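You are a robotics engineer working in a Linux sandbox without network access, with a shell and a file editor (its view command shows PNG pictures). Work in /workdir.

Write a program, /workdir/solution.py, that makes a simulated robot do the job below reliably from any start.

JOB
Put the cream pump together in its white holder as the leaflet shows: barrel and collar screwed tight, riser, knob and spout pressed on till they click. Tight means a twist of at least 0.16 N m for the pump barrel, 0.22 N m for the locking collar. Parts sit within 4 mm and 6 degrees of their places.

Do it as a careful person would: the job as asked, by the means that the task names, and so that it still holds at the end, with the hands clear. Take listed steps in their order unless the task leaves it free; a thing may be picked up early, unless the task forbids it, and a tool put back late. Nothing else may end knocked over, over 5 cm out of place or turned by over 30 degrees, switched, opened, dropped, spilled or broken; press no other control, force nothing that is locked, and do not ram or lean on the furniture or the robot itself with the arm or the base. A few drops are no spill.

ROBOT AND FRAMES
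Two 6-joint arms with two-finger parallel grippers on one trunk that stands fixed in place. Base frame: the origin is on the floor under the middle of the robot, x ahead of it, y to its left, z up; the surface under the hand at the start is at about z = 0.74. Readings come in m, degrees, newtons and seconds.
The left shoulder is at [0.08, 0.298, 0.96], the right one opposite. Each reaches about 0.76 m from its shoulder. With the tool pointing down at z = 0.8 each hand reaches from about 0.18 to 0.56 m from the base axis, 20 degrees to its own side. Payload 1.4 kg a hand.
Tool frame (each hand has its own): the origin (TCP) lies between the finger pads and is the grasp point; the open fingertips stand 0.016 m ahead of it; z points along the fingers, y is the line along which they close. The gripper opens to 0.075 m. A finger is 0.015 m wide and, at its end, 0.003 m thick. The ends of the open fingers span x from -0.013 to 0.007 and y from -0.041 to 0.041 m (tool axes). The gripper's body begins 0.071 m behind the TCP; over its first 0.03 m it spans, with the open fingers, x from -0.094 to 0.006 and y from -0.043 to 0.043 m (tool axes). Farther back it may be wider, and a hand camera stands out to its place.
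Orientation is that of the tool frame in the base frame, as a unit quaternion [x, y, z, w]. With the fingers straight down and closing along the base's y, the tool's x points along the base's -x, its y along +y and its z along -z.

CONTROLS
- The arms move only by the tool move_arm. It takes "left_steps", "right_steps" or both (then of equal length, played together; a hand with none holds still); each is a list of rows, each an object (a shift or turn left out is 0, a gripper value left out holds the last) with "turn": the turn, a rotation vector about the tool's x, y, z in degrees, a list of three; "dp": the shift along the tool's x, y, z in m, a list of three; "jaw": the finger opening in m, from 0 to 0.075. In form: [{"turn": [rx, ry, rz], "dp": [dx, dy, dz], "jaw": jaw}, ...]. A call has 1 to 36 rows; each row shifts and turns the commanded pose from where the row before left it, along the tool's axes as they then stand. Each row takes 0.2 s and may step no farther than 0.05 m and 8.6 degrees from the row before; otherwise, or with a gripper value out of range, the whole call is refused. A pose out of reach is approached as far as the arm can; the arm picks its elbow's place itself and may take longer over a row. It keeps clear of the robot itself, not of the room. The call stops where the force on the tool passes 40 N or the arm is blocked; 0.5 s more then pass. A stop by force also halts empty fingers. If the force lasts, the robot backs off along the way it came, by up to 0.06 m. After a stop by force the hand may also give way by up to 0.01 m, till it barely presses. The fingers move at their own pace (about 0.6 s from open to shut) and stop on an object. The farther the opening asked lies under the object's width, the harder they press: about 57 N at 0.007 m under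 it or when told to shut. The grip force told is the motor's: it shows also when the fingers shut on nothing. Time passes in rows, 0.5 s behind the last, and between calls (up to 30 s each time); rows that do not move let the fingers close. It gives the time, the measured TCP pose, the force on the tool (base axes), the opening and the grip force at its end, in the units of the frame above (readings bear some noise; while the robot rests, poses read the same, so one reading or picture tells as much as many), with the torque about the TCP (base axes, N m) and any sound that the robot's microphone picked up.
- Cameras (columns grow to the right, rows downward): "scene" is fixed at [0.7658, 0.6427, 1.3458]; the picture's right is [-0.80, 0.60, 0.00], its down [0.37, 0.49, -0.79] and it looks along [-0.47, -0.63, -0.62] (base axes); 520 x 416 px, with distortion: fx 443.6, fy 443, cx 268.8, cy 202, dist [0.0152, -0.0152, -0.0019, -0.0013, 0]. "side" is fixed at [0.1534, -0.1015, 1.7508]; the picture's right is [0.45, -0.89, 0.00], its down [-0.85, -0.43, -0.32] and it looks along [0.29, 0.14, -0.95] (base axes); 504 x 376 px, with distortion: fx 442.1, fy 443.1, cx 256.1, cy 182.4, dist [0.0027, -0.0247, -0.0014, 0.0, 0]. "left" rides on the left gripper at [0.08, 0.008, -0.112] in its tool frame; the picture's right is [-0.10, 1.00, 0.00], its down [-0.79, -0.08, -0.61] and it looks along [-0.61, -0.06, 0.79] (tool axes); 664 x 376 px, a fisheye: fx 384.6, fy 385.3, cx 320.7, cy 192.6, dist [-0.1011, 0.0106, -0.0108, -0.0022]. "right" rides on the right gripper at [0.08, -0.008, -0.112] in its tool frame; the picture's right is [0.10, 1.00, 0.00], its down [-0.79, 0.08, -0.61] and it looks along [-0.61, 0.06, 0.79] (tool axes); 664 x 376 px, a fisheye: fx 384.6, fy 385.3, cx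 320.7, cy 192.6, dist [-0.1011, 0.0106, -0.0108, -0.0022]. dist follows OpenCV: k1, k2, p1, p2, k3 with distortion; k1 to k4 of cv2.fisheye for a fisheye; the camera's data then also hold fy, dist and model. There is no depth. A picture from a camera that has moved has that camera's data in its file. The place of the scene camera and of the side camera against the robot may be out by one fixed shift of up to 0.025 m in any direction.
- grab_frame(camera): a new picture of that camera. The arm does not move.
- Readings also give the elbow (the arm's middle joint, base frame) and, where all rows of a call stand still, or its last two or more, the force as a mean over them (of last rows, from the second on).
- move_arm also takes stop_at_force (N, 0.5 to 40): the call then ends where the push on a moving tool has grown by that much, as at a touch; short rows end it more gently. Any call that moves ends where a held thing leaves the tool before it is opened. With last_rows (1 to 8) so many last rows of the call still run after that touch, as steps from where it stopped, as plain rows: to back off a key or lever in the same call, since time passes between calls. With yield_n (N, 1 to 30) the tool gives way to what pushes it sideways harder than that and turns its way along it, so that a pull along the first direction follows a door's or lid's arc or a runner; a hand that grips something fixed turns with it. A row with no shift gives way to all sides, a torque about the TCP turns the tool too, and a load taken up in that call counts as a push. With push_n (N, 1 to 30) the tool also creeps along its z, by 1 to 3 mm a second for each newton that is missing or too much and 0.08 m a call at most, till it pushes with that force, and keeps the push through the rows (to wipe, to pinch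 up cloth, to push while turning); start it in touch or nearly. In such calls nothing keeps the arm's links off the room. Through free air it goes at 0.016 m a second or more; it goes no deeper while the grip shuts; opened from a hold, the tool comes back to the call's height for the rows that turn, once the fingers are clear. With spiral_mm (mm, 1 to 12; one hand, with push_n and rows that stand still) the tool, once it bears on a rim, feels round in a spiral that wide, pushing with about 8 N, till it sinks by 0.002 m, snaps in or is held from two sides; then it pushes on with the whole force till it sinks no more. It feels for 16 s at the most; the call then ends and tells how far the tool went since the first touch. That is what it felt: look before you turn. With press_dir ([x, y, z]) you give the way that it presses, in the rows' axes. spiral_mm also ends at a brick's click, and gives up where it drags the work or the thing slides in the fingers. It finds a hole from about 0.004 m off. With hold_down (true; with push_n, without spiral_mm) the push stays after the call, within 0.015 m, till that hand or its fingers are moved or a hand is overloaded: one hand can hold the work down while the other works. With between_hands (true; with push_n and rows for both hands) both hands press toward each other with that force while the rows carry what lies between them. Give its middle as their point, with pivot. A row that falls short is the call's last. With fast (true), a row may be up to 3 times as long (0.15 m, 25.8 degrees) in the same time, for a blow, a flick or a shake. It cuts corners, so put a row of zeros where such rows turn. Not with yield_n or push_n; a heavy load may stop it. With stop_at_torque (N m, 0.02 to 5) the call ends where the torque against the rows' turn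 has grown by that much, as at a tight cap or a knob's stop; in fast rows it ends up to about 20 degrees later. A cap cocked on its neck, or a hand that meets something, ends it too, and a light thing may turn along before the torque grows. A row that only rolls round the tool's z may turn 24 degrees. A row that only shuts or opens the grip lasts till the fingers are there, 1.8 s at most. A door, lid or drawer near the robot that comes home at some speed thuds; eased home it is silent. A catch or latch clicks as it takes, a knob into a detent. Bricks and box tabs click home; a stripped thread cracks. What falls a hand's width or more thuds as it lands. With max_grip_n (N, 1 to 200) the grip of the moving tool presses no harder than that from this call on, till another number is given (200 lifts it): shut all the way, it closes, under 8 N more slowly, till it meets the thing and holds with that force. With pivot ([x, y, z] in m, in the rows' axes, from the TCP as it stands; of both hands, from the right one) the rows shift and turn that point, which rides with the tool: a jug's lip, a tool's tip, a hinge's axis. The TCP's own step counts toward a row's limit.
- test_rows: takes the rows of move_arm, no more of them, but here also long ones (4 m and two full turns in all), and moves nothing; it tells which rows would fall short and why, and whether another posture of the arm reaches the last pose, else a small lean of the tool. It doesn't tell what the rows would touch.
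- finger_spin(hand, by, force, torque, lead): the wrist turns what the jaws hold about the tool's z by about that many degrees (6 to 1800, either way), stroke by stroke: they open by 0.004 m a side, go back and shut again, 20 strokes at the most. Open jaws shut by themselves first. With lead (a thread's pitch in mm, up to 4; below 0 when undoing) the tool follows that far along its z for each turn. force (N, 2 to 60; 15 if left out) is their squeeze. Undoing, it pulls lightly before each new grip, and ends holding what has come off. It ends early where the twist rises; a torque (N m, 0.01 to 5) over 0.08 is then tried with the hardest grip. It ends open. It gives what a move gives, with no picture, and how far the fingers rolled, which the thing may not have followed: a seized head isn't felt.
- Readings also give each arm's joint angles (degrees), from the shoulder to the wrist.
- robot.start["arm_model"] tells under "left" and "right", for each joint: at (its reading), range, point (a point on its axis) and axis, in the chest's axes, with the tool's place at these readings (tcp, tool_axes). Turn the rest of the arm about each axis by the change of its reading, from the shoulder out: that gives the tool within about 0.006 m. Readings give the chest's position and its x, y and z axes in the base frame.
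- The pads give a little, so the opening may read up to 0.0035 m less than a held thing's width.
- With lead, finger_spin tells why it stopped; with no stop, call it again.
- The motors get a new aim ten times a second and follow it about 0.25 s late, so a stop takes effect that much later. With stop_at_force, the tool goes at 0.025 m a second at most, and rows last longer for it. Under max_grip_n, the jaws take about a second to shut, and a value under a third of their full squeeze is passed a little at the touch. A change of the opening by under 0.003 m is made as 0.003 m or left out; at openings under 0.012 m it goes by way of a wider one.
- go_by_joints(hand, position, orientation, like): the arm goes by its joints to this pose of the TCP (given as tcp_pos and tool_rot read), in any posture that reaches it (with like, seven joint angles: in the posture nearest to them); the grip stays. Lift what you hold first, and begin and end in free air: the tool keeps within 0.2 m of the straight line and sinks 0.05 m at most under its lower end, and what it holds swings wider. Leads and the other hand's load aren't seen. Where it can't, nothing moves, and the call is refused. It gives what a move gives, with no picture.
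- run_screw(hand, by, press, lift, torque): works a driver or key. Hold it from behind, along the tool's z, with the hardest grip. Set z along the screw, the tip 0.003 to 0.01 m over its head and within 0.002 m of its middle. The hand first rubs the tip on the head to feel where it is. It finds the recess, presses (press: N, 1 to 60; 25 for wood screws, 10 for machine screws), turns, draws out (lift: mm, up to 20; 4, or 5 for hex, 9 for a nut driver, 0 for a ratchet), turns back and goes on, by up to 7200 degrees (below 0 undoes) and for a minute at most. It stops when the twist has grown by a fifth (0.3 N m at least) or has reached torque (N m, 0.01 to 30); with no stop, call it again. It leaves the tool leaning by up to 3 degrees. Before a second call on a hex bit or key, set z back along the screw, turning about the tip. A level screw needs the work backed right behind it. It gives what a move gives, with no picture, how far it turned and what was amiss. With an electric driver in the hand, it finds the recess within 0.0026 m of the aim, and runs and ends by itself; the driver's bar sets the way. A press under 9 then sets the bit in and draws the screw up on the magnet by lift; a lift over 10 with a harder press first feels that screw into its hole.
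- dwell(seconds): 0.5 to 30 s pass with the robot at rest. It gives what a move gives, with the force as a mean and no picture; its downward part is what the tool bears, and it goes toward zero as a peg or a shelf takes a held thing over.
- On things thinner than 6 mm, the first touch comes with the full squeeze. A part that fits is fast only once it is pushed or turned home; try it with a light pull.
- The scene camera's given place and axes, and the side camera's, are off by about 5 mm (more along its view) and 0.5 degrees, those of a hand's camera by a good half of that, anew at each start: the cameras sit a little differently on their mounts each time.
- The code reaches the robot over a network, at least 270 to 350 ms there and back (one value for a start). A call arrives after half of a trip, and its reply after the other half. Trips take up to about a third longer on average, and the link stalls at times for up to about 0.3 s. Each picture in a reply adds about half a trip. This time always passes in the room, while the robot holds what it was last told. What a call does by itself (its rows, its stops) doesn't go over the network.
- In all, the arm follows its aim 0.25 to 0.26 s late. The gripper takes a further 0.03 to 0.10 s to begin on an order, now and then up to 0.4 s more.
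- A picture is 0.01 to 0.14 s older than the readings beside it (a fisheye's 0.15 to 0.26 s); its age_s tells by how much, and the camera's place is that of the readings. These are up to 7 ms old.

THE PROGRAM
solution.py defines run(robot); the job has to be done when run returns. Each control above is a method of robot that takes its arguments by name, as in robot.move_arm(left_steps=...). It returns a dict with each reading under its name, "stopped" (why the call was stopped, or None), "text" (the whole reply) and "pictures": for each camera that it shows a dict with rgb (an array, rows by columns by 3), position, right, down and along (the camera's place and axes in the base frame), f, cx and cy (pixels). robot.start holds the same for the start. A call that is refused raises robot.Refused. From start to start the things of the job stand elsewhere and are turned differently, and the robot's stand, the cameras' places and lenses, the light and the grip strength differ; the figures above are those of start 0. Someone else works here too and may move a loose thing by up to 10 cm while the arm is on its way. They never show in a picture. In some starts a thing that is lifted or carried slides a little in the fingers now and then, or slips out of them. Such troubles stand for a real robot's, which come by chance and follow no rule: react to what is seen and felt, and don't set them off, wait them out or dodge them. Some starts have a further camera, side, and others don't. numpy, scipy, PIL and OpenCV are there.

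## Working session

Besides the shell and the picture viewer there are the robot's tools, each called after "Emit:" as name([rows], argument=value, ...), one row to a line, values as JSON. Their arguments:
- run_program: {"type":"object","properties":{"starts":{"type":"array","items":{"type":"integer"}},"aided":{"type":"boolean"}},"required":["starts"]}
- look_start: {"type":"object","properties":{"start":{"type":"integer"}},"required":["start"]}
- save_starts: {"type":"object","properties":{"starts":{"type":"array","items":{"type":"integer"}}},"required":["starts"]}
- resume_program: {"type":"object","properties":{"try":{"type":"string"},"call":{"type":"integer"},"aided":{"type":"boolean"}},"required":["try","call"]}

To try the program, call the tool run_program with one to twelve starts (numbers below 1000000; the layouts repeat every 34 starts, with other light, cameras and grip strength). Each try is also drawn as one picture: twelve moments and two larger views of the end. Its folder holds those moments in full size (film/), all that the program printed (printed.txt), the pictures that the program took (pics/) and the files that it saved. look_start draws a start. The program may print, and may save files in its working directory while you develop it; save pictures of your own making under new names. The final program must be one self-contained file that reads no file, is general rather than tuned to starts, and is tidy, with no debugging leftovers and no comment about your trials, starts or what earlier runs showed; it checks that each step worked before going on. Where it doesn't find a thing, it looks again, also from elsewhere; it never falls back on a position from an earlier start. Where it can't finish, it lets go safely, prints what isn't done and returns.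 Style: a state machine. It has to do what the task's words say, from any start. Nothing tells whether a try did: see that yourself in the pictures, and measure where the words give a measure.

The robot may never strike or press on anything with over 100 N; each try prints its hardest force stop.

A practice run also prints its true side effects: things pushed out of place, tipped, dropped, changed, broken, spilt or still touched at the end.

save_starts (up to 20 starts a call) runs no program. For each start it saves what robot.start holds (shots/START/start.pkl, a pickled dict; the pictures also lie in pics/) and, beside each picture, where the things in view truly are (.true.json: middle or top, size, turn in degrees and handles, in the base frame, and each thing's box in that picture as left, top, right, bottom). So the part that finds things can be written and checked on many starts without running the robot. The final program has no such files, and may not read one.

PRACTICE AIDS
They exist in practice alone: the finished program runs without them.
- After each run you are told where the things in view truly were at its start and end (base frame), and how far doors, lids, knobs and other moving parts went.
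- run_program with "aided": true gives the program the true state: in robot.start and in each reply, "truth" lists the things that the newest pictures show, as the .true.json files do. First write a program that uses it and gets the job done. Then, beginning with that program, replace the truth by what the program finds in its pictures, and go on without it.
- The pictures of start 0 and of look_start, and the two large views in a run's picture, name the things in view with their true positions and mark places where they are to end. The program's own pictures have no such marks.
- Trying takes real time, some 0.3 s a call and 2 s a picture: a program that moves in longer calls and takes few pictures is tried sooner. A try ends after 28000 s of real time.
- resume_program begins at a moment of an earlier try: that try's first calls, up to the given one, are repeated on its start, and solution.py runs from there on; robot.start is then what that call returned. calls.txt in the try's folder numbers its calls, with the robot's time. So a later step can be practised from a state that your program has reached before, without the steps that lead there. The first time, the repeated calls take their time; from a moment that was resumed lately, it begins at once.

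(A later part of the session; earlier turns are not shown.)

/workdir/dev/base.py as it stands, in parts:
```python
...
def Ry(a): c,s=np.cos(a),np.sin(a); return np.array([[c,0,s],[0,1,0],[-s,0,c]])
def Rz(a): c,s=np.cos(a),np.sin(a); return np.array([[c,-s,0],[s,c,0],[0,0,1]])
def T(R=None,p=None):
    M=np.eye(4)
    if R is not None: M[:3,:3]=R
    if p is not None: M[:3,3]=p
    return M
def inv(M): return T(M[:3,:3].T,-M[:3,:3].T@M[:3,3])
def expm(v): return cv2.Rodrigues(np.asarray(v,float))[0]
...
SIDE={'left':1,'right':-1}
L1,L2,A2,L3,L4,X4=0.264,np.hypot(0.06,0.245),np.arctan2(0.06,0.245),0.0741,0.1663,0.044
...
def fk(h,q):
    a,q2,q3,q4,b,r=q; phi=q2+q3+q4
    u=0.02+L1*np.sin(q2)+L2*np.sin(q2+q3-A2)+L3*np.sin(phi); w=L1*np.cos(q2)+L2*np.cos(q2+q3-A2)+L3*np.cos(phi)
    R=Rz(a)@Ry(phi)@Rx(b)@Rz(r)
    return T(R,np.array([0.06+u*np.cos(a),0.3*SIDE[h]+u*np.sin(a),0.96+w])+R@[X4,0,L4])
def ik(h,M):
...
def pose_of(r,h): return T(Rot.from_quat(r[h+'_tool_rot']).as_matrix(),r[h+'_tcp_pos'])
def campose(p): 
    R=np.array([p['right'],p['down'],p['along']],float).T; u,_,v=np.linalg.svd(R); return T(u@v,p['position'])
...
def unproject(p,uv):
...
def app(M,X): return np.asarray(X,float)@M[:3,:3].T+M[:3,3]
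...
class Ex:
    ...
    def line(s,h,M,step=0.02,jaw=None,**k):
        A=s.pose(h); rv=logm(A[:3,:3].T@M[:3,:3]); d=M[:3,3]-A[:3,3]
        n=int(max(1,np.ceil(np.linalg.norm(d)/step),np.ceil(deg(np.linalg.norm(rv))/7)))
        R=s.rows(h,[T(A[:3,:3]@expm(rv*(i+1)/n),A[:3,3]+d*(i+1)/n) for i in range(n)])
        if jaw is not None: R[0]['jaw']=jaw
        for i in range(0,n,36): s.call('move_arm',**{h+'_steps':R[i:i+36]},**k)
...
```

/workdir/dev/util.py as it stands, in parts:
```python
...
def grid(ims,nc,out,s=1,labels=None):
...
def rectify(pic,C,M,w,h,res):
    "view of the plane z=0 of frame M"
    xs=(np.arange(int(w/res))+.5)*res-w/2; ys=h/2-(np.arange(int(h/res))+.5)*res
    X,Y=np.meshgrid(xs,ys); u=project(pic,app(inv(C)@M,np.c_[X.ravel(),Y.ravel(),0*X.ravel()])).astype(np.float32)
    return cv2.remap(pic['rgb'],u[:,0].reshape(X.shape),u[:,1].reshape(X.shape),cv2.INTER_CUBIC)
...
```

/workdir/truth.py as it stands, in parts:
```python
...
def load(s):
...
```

View /workdir/tmp/a.png

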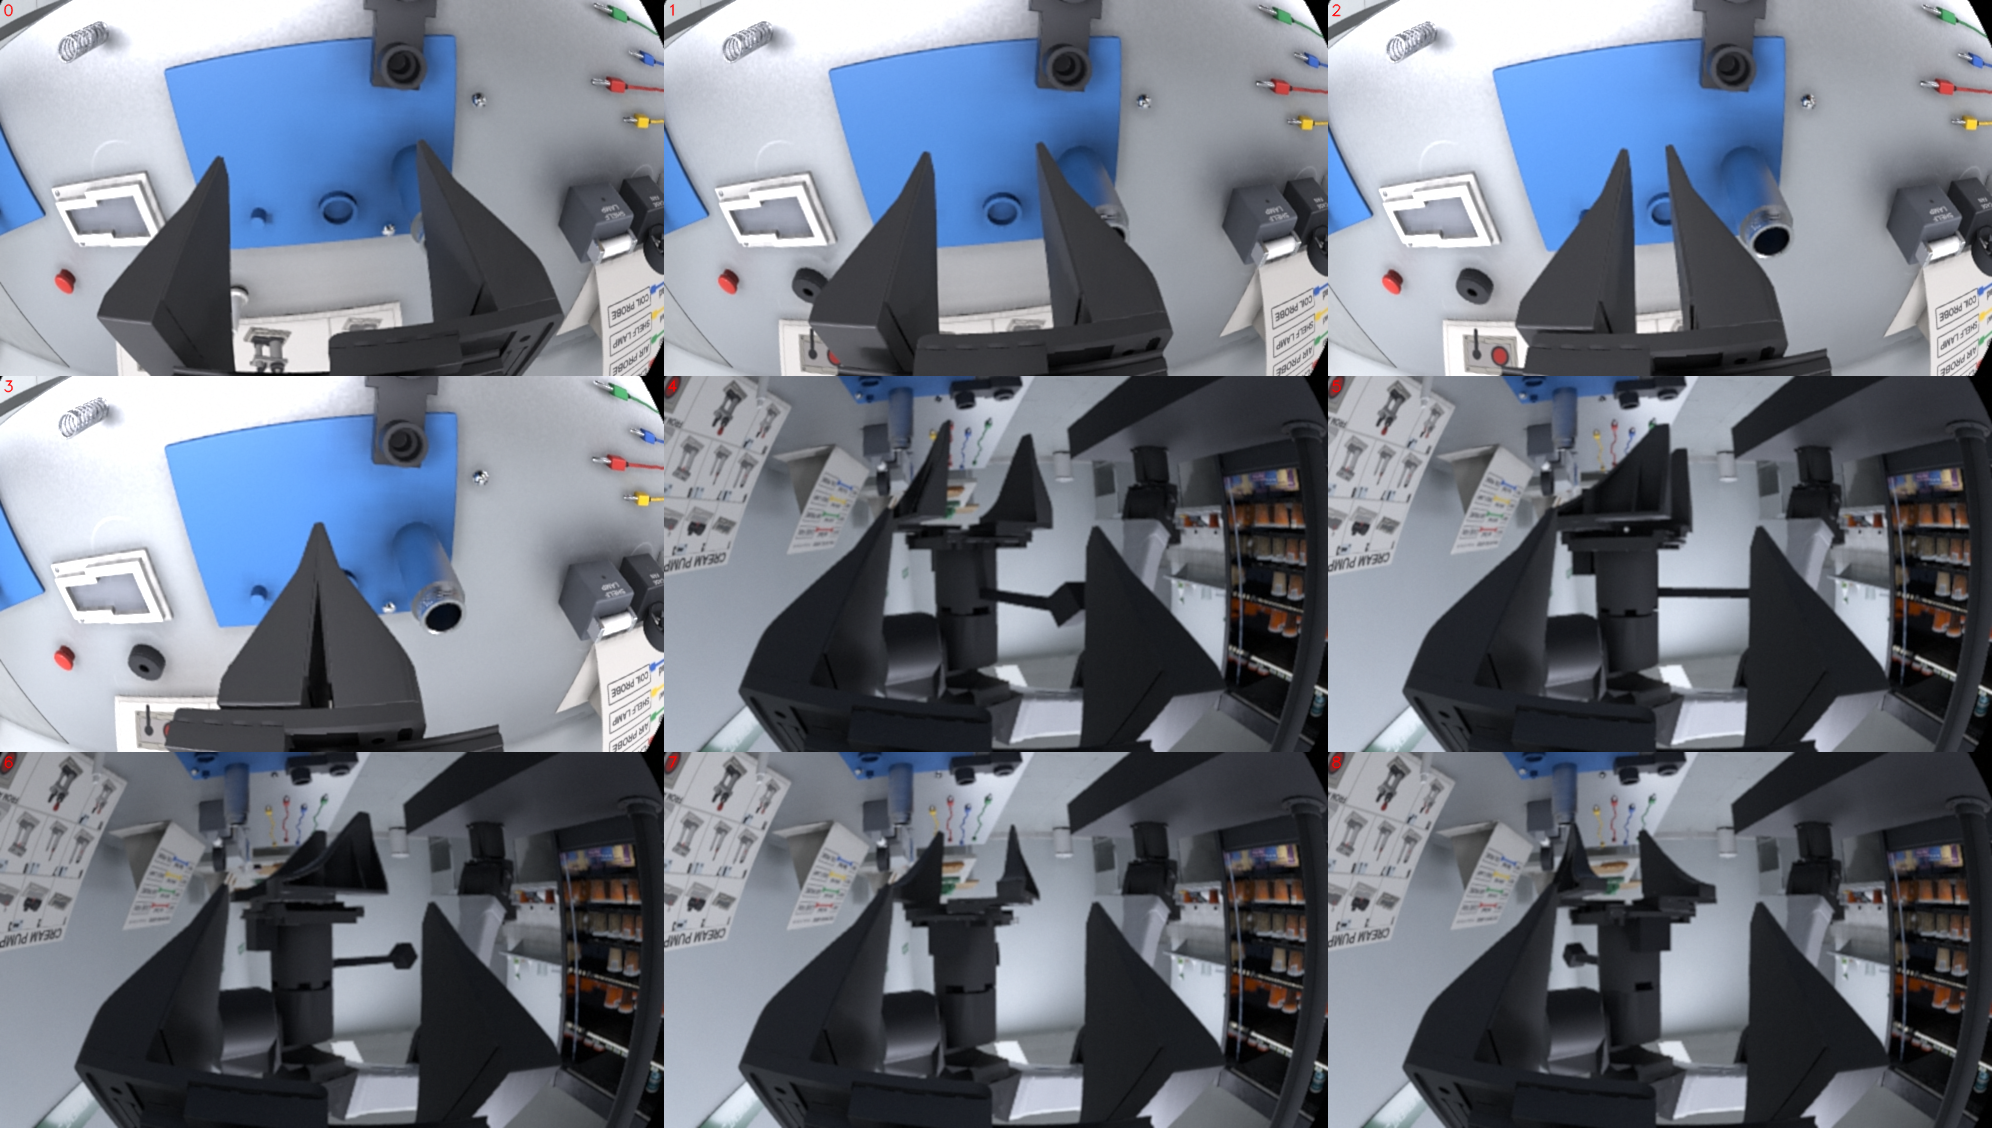

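```bash
cd /workdir/dev; cat > calm.py <<'E'
from util import *
def feats(h,q):
    a,q2,q3,q4,b,r=q; phi=q2+q3+q4
    M=fk(h,q); com=app(M,[-0.04,0,-0.11]); rad_=np.array([np.cos(a),np.sin(a),0])
    uc=(com-[0.06,0.3*SIDE[h],0])@rad_-0.02; ue=L1*np.sin(q2); uw=ue+L2*np.sin(q2+q3-A2)
    t4=1.0*(uc-uw); t3=1.0*(uc-ue)+1.0*(uw-ue)*0.6; t2=uc+1.0*(ue+0.6*(uw-ue))+1.4*ue/2
    ax5=Rz(a)@Ry(phi)@[1,0,0]; W=app(M,[-X4,0,-L4]); t5=np.cross(com-W,[0,0,-1])@ax5
    return np.array([t2,t3,t4,t5])
def tool_true(h,q,K):
    x=K['x'][:16] if h=='left' else K['x'][16:32]
    t=feats(h,q); dq=x[:6].copy(); dq[1:5]+=x[6:10]*(t-[0.7,0.38,0,0])
    return fk(h,q+dq),K['rel'][h]@T(expm(x[10:13]),x[13:16])
def cam_true(e,K):
    h=e['cam']; a,b=tool_true(h,ik(h,campose(e['pic'])@inv(K['rel'][h])),K); return a@b
def gridlines(im,w,h,res,c,step=0.01):
    im=np.ascontiguousarray(im)
    for k in range(-40,41):
        x=int((k*step-c[0]+w/2)/res); y=int((h/2-(k*step-c[1]))/res); col=(255,0,0) if k==0 else (0,200,0) if k%5==0 else None
        if col: cv2.line(im,(x,0),(x,9999),col,1); cv2.line(im,(0,y),(9999,y),col,1)
        for j in range(-40,41): cv2.circle(im,(x,int((h/2-(j*step-c[1]))/res)),1,(255,255,0),-1)
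    return im
E
python3 - <<'E'
from calm import *
K=pickle.load(open('/workdir/tmp/cal0.pkl','rb'))
L=pickle.load(open('/workdir/runs/006_start0/log.pkl','rb'))
H=[e for e in L if e['cam']=='right' and e['tag'][0]=='hand']
ims=[]
for e in H:
    C=cam_true(e,K); M=tool_true('left',ik('left',pose_of(e['r'],'left')),K)[0]; print(app(inv(M),C[:3,3]))
    e['pic']=dict(e['pic'],rgb=(255*(e['pic']['rgb']/255.)**0.55).astype(np.uint8)); e['C']=C; e['M']=M
for i,kind,off in ((1,'xz',None),(3,'yz',0.0),(4,'yz',-0.044)):
    e=H[i]; s=np.sign(app(inv(e['M']),e['C'][:3,3])[1])
    if kind=='xz': F=T(np.array([[1,0,0],[0,0,1],[0,-1,0]]).T,[-0.01,0.04*s,-0.11]); c=(-0.01,-0.11)
    else: F=T(np.array([[0,1,0],[0,0,1],[1,0,0]]).T,[off,0,-0.11]); c=(0,-0.11)
    ims.append(gridlines(rectify(e['pic'],e['C'],e['M']@F,0.26,0.3,0.0004),0.26,0.3,0.0004,c))
grid(ims,3,'/workdir/tmp/a.png')
E
```

```text
[ 0.2713 -0.1591 -0.0821]
[ 0.072  -0.3307 -0.0829]
[-0.2018 -0.3156 -0.0845]
[-0.3772 -0.1115 -0.0805]
[-0.3585  0.1559 -0.0836]
```

View /workdir/tmp/a.png

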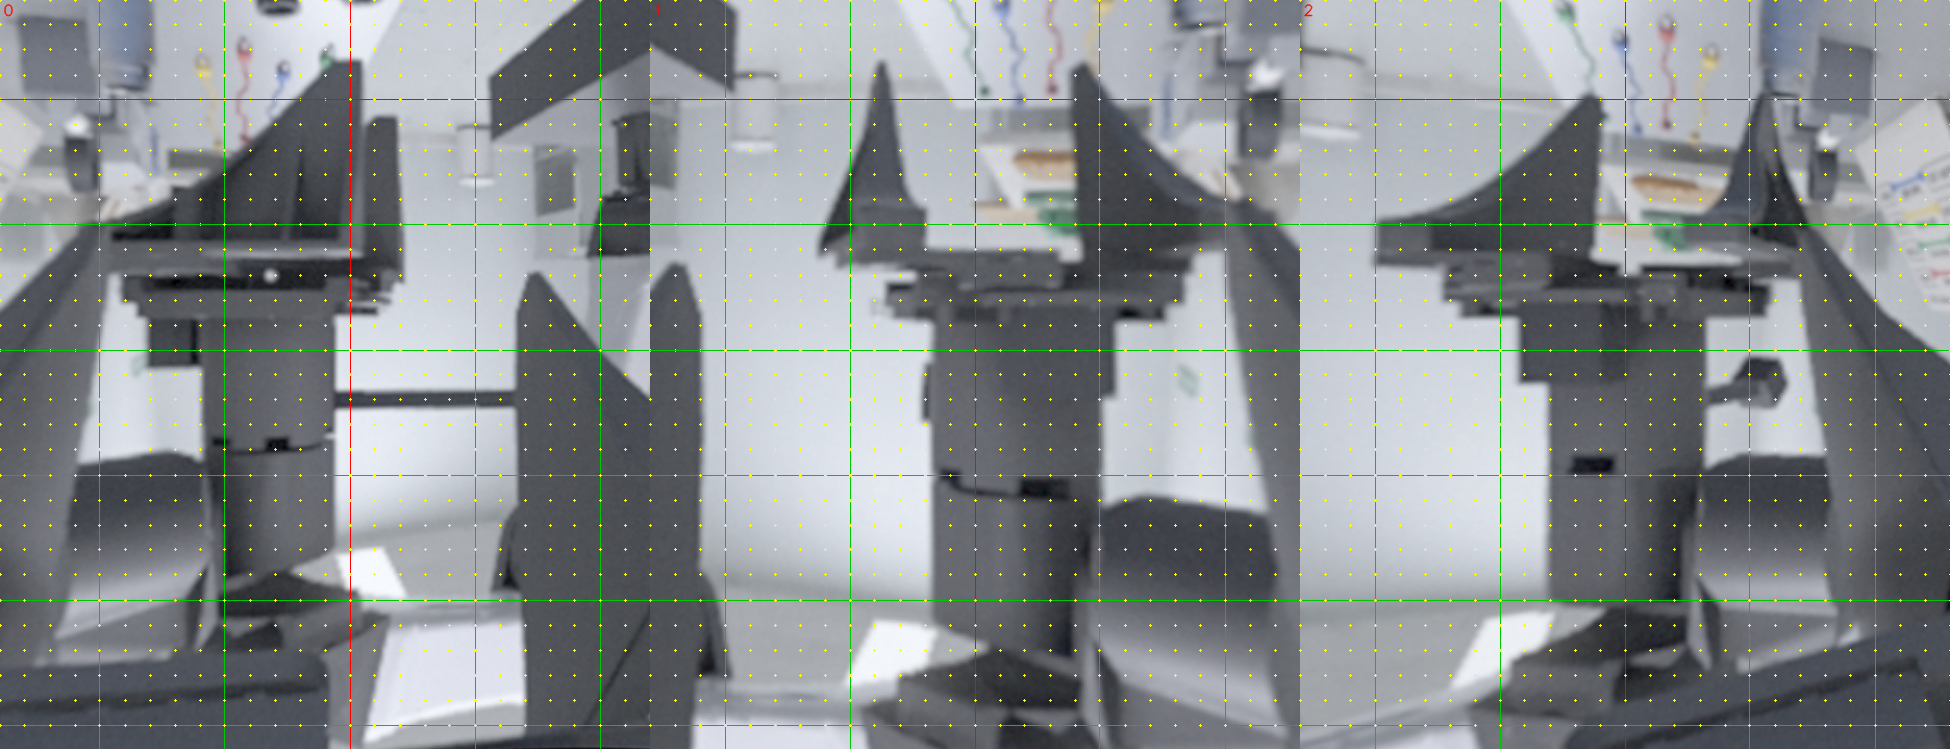

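```bash
cd /workdir/dev
python3 - <<'E'
from calm import *
L=pickle.load(open('/workdir/runs/006_start0/log.pkl','rb'))
ims=[]
for i in (0,4):
    im=(255*(L[i]['pic']['rgb']/255.)**0.6).astype(np.uint8)[130:376,80:580]; im=cv2.resize(im,None,fx=3,fy=3,interpolation=cv2.INTER_CUBIC)
    for x in range(80,580,20):
        cv2.putText(im,str(x),((x-80)*3-10,12),0,0.35,(255,0,0))
        for y in range(140,376,20): cv2.circle(im,((x-80)*3+1,(y-130)*3+1),1,(255,255,0),-1)
    for y in range(140,376,20): cv2.putText(im,str(y),(0,(y-130)*3+4),0,0.35,(255,0,0))
    ims.append(im)
grid(ims,1,'/workdir/tmp/a.png')
E
```

```text
(no output)
```

View /workdir/tmp/a.png

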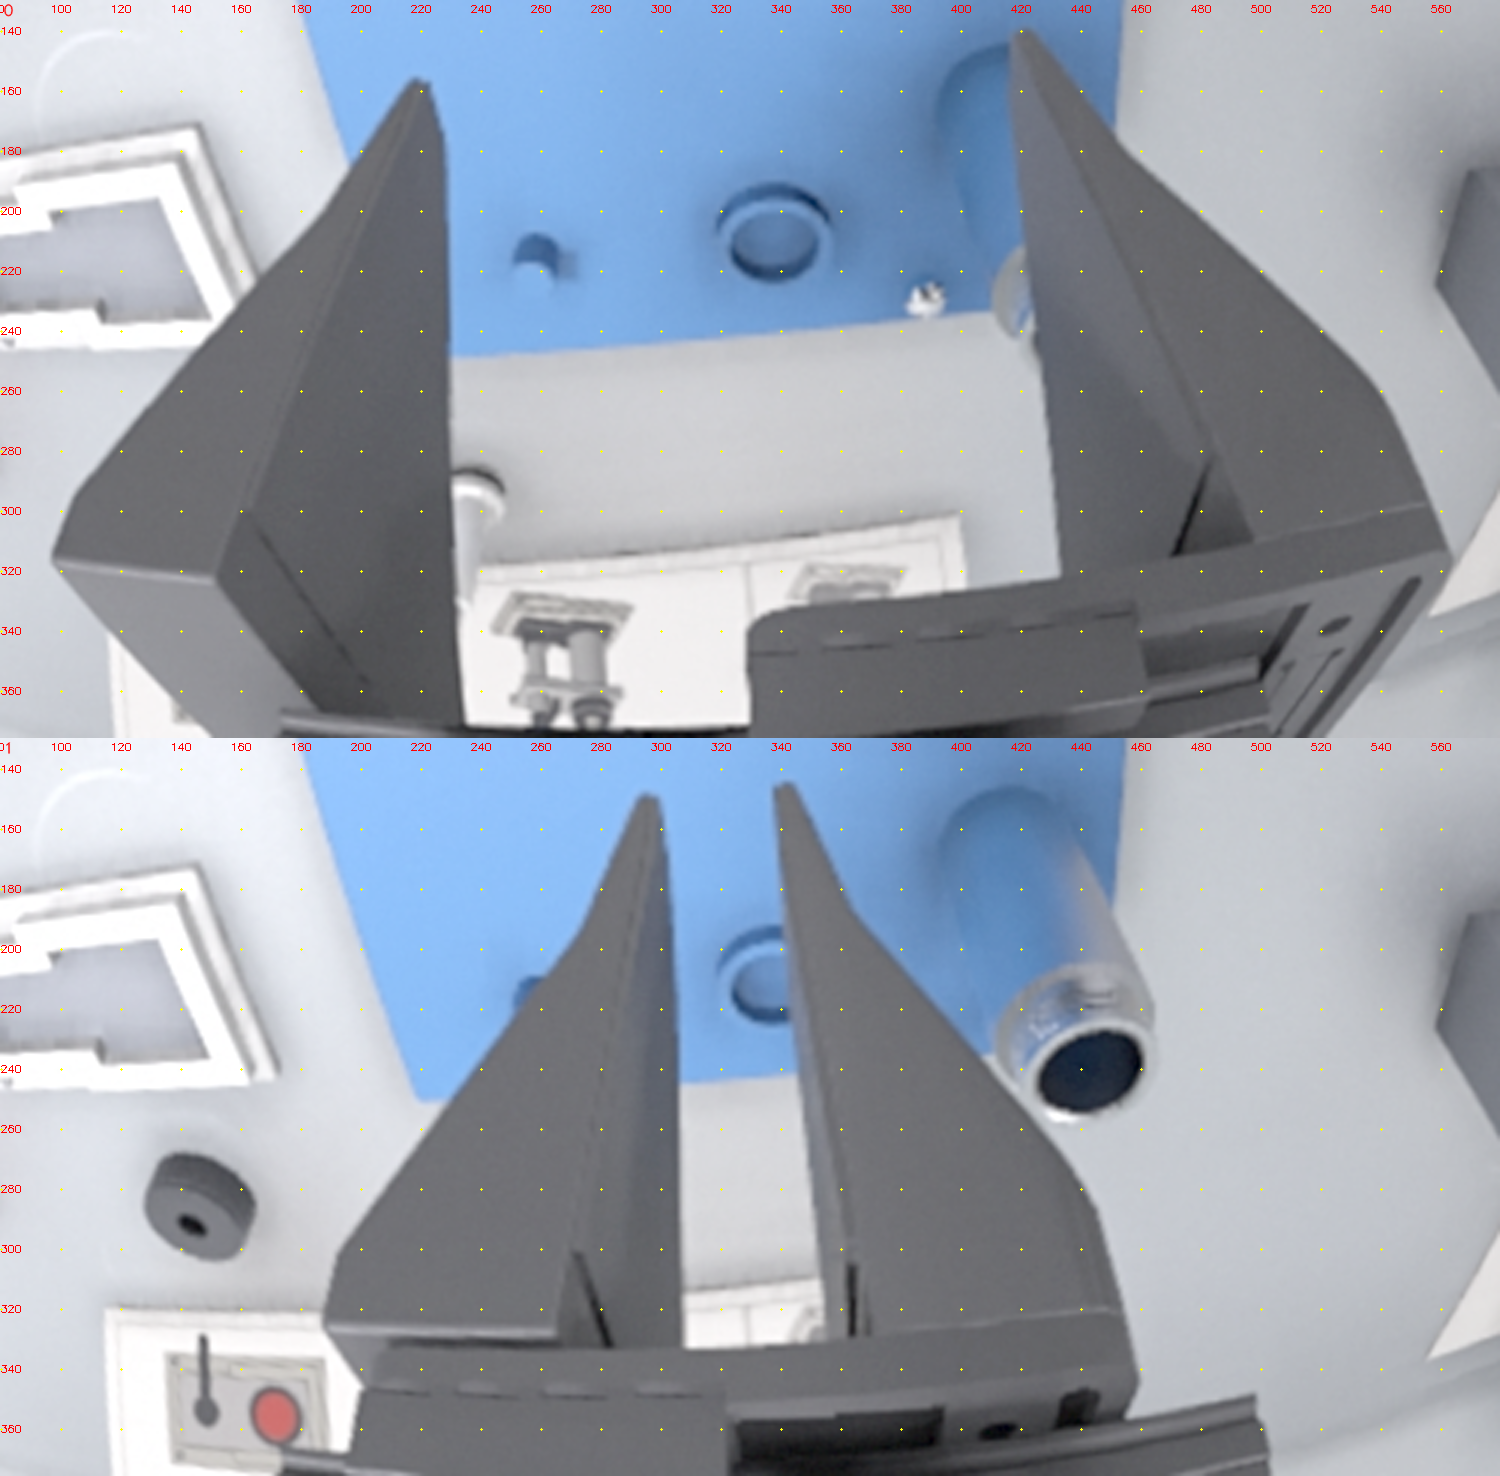

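```bash
cd /workdir/dev; python3 - <<'E'
from calm import *
L=pickle.load(open('/workdir/runs/006_start0/log.pkl','rb')); pic=L[0]['pic']
R={h:[] for h in SIDE}
for s in range(34):
    d=pickle.load(open(f'/workdir/shots/{s}/start.pkl','rb'))
    for h in SIDE: R[h].append(inv(pose_of(d,h))@campose(d['pictures'][h]))
for h in SIDE:
    m=np.mean(R[h],0); print(h,m[:3].round(4).tolist(),np.std(R[h],0)[:3,3], deg(Rot.from_matrix(m[:3,:3]).as_euler('XYZ')),deg(Rot.from_matrix(m[:3,:3]).as_euler('zyz')))
rel=np.mean(R['left'],0)
def tri(a,b,s):
    A=np.zeros((3,3));B=np.zeros(3)
    for u,g in((a,.075),(b,.014)):
        d=rel[:3,:3]@unproject(pic,[u])[0]; o=rel[:3,3]-[0,s*g/2,0]; P=np.eye(3)-np.outer(d,d); A+=P;B+=P@o
    return (np.linalg.solve(A,B)*1000).round(1)
for n,a,b,s in [('tip out',(216.5,156),(293,149),-1),('tip in',(222.5,157),(299,149),-1),('knee',(188,200),(273,195),-1),('c2',(104,295),(192,302),-1),('base out',(97,316),(188,325),-1),('base in',(151,322),(265,328),-1),('back',(228,180),(302,173),-1),
 ('tip in',(417,141),(337.5,146),1),('tip out',(423,139.5),(343.5,144.5),1),('knee',(454,179),(364,187),1),('c2',(540,258),(445,285),1),('base',(563,316),(459,343),1),('base0',(555,297),(454,320),1)]: print(n,s,tri(a,b,s))
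E
```

```text
left [[-0.0972, -0.7872, -0.609, 0.0801], [0.9953, -0.077, -0.0592, 0.0078], [-0.0003, -0.6118, 0.791, -0.1113]] [0.0002 0.0002 0.0002] [  4.282  -37.5156  97.0359] [ -89.9735   37.7234 -174.4454]
right [[0.0974, -0.7872, -0.609, 0.08], [0.9952, 0.077, 0.0597, -0.0079], [-0.0001, -0.6119, 0.7909, -0.112]] [0.0005 0.0006 0.0002] [ -4.3135 -37.5157  82.9459] [-89.9935  37.7266 174.4049]
tip out -1 [ 6.9 -2.8 12.1]
tip in -1 [ 6.  -0.6 12.8]
knee -1 [  5.6  -8.  -13.4]
c2 -1 [  6.4 -25.6 -56.8]
base out -1 [  7.1 -24.7 -64.9]
base in -1 [  7.4  -5.  -65.2]
back -1 [-4.8 -0.8 12.3]
tip in 1 [ 6.1 -0.1 12.4]
tip out 1 [ 6.8  2.2 12. ]
knee 1 [  5.8   7.5 -13.3]
c2 1 [  3.6  25.1 -52.2]
base 1 [  3.8  25.  -71.7]
base0 1 [  3.1  25.3 -64.6]
```

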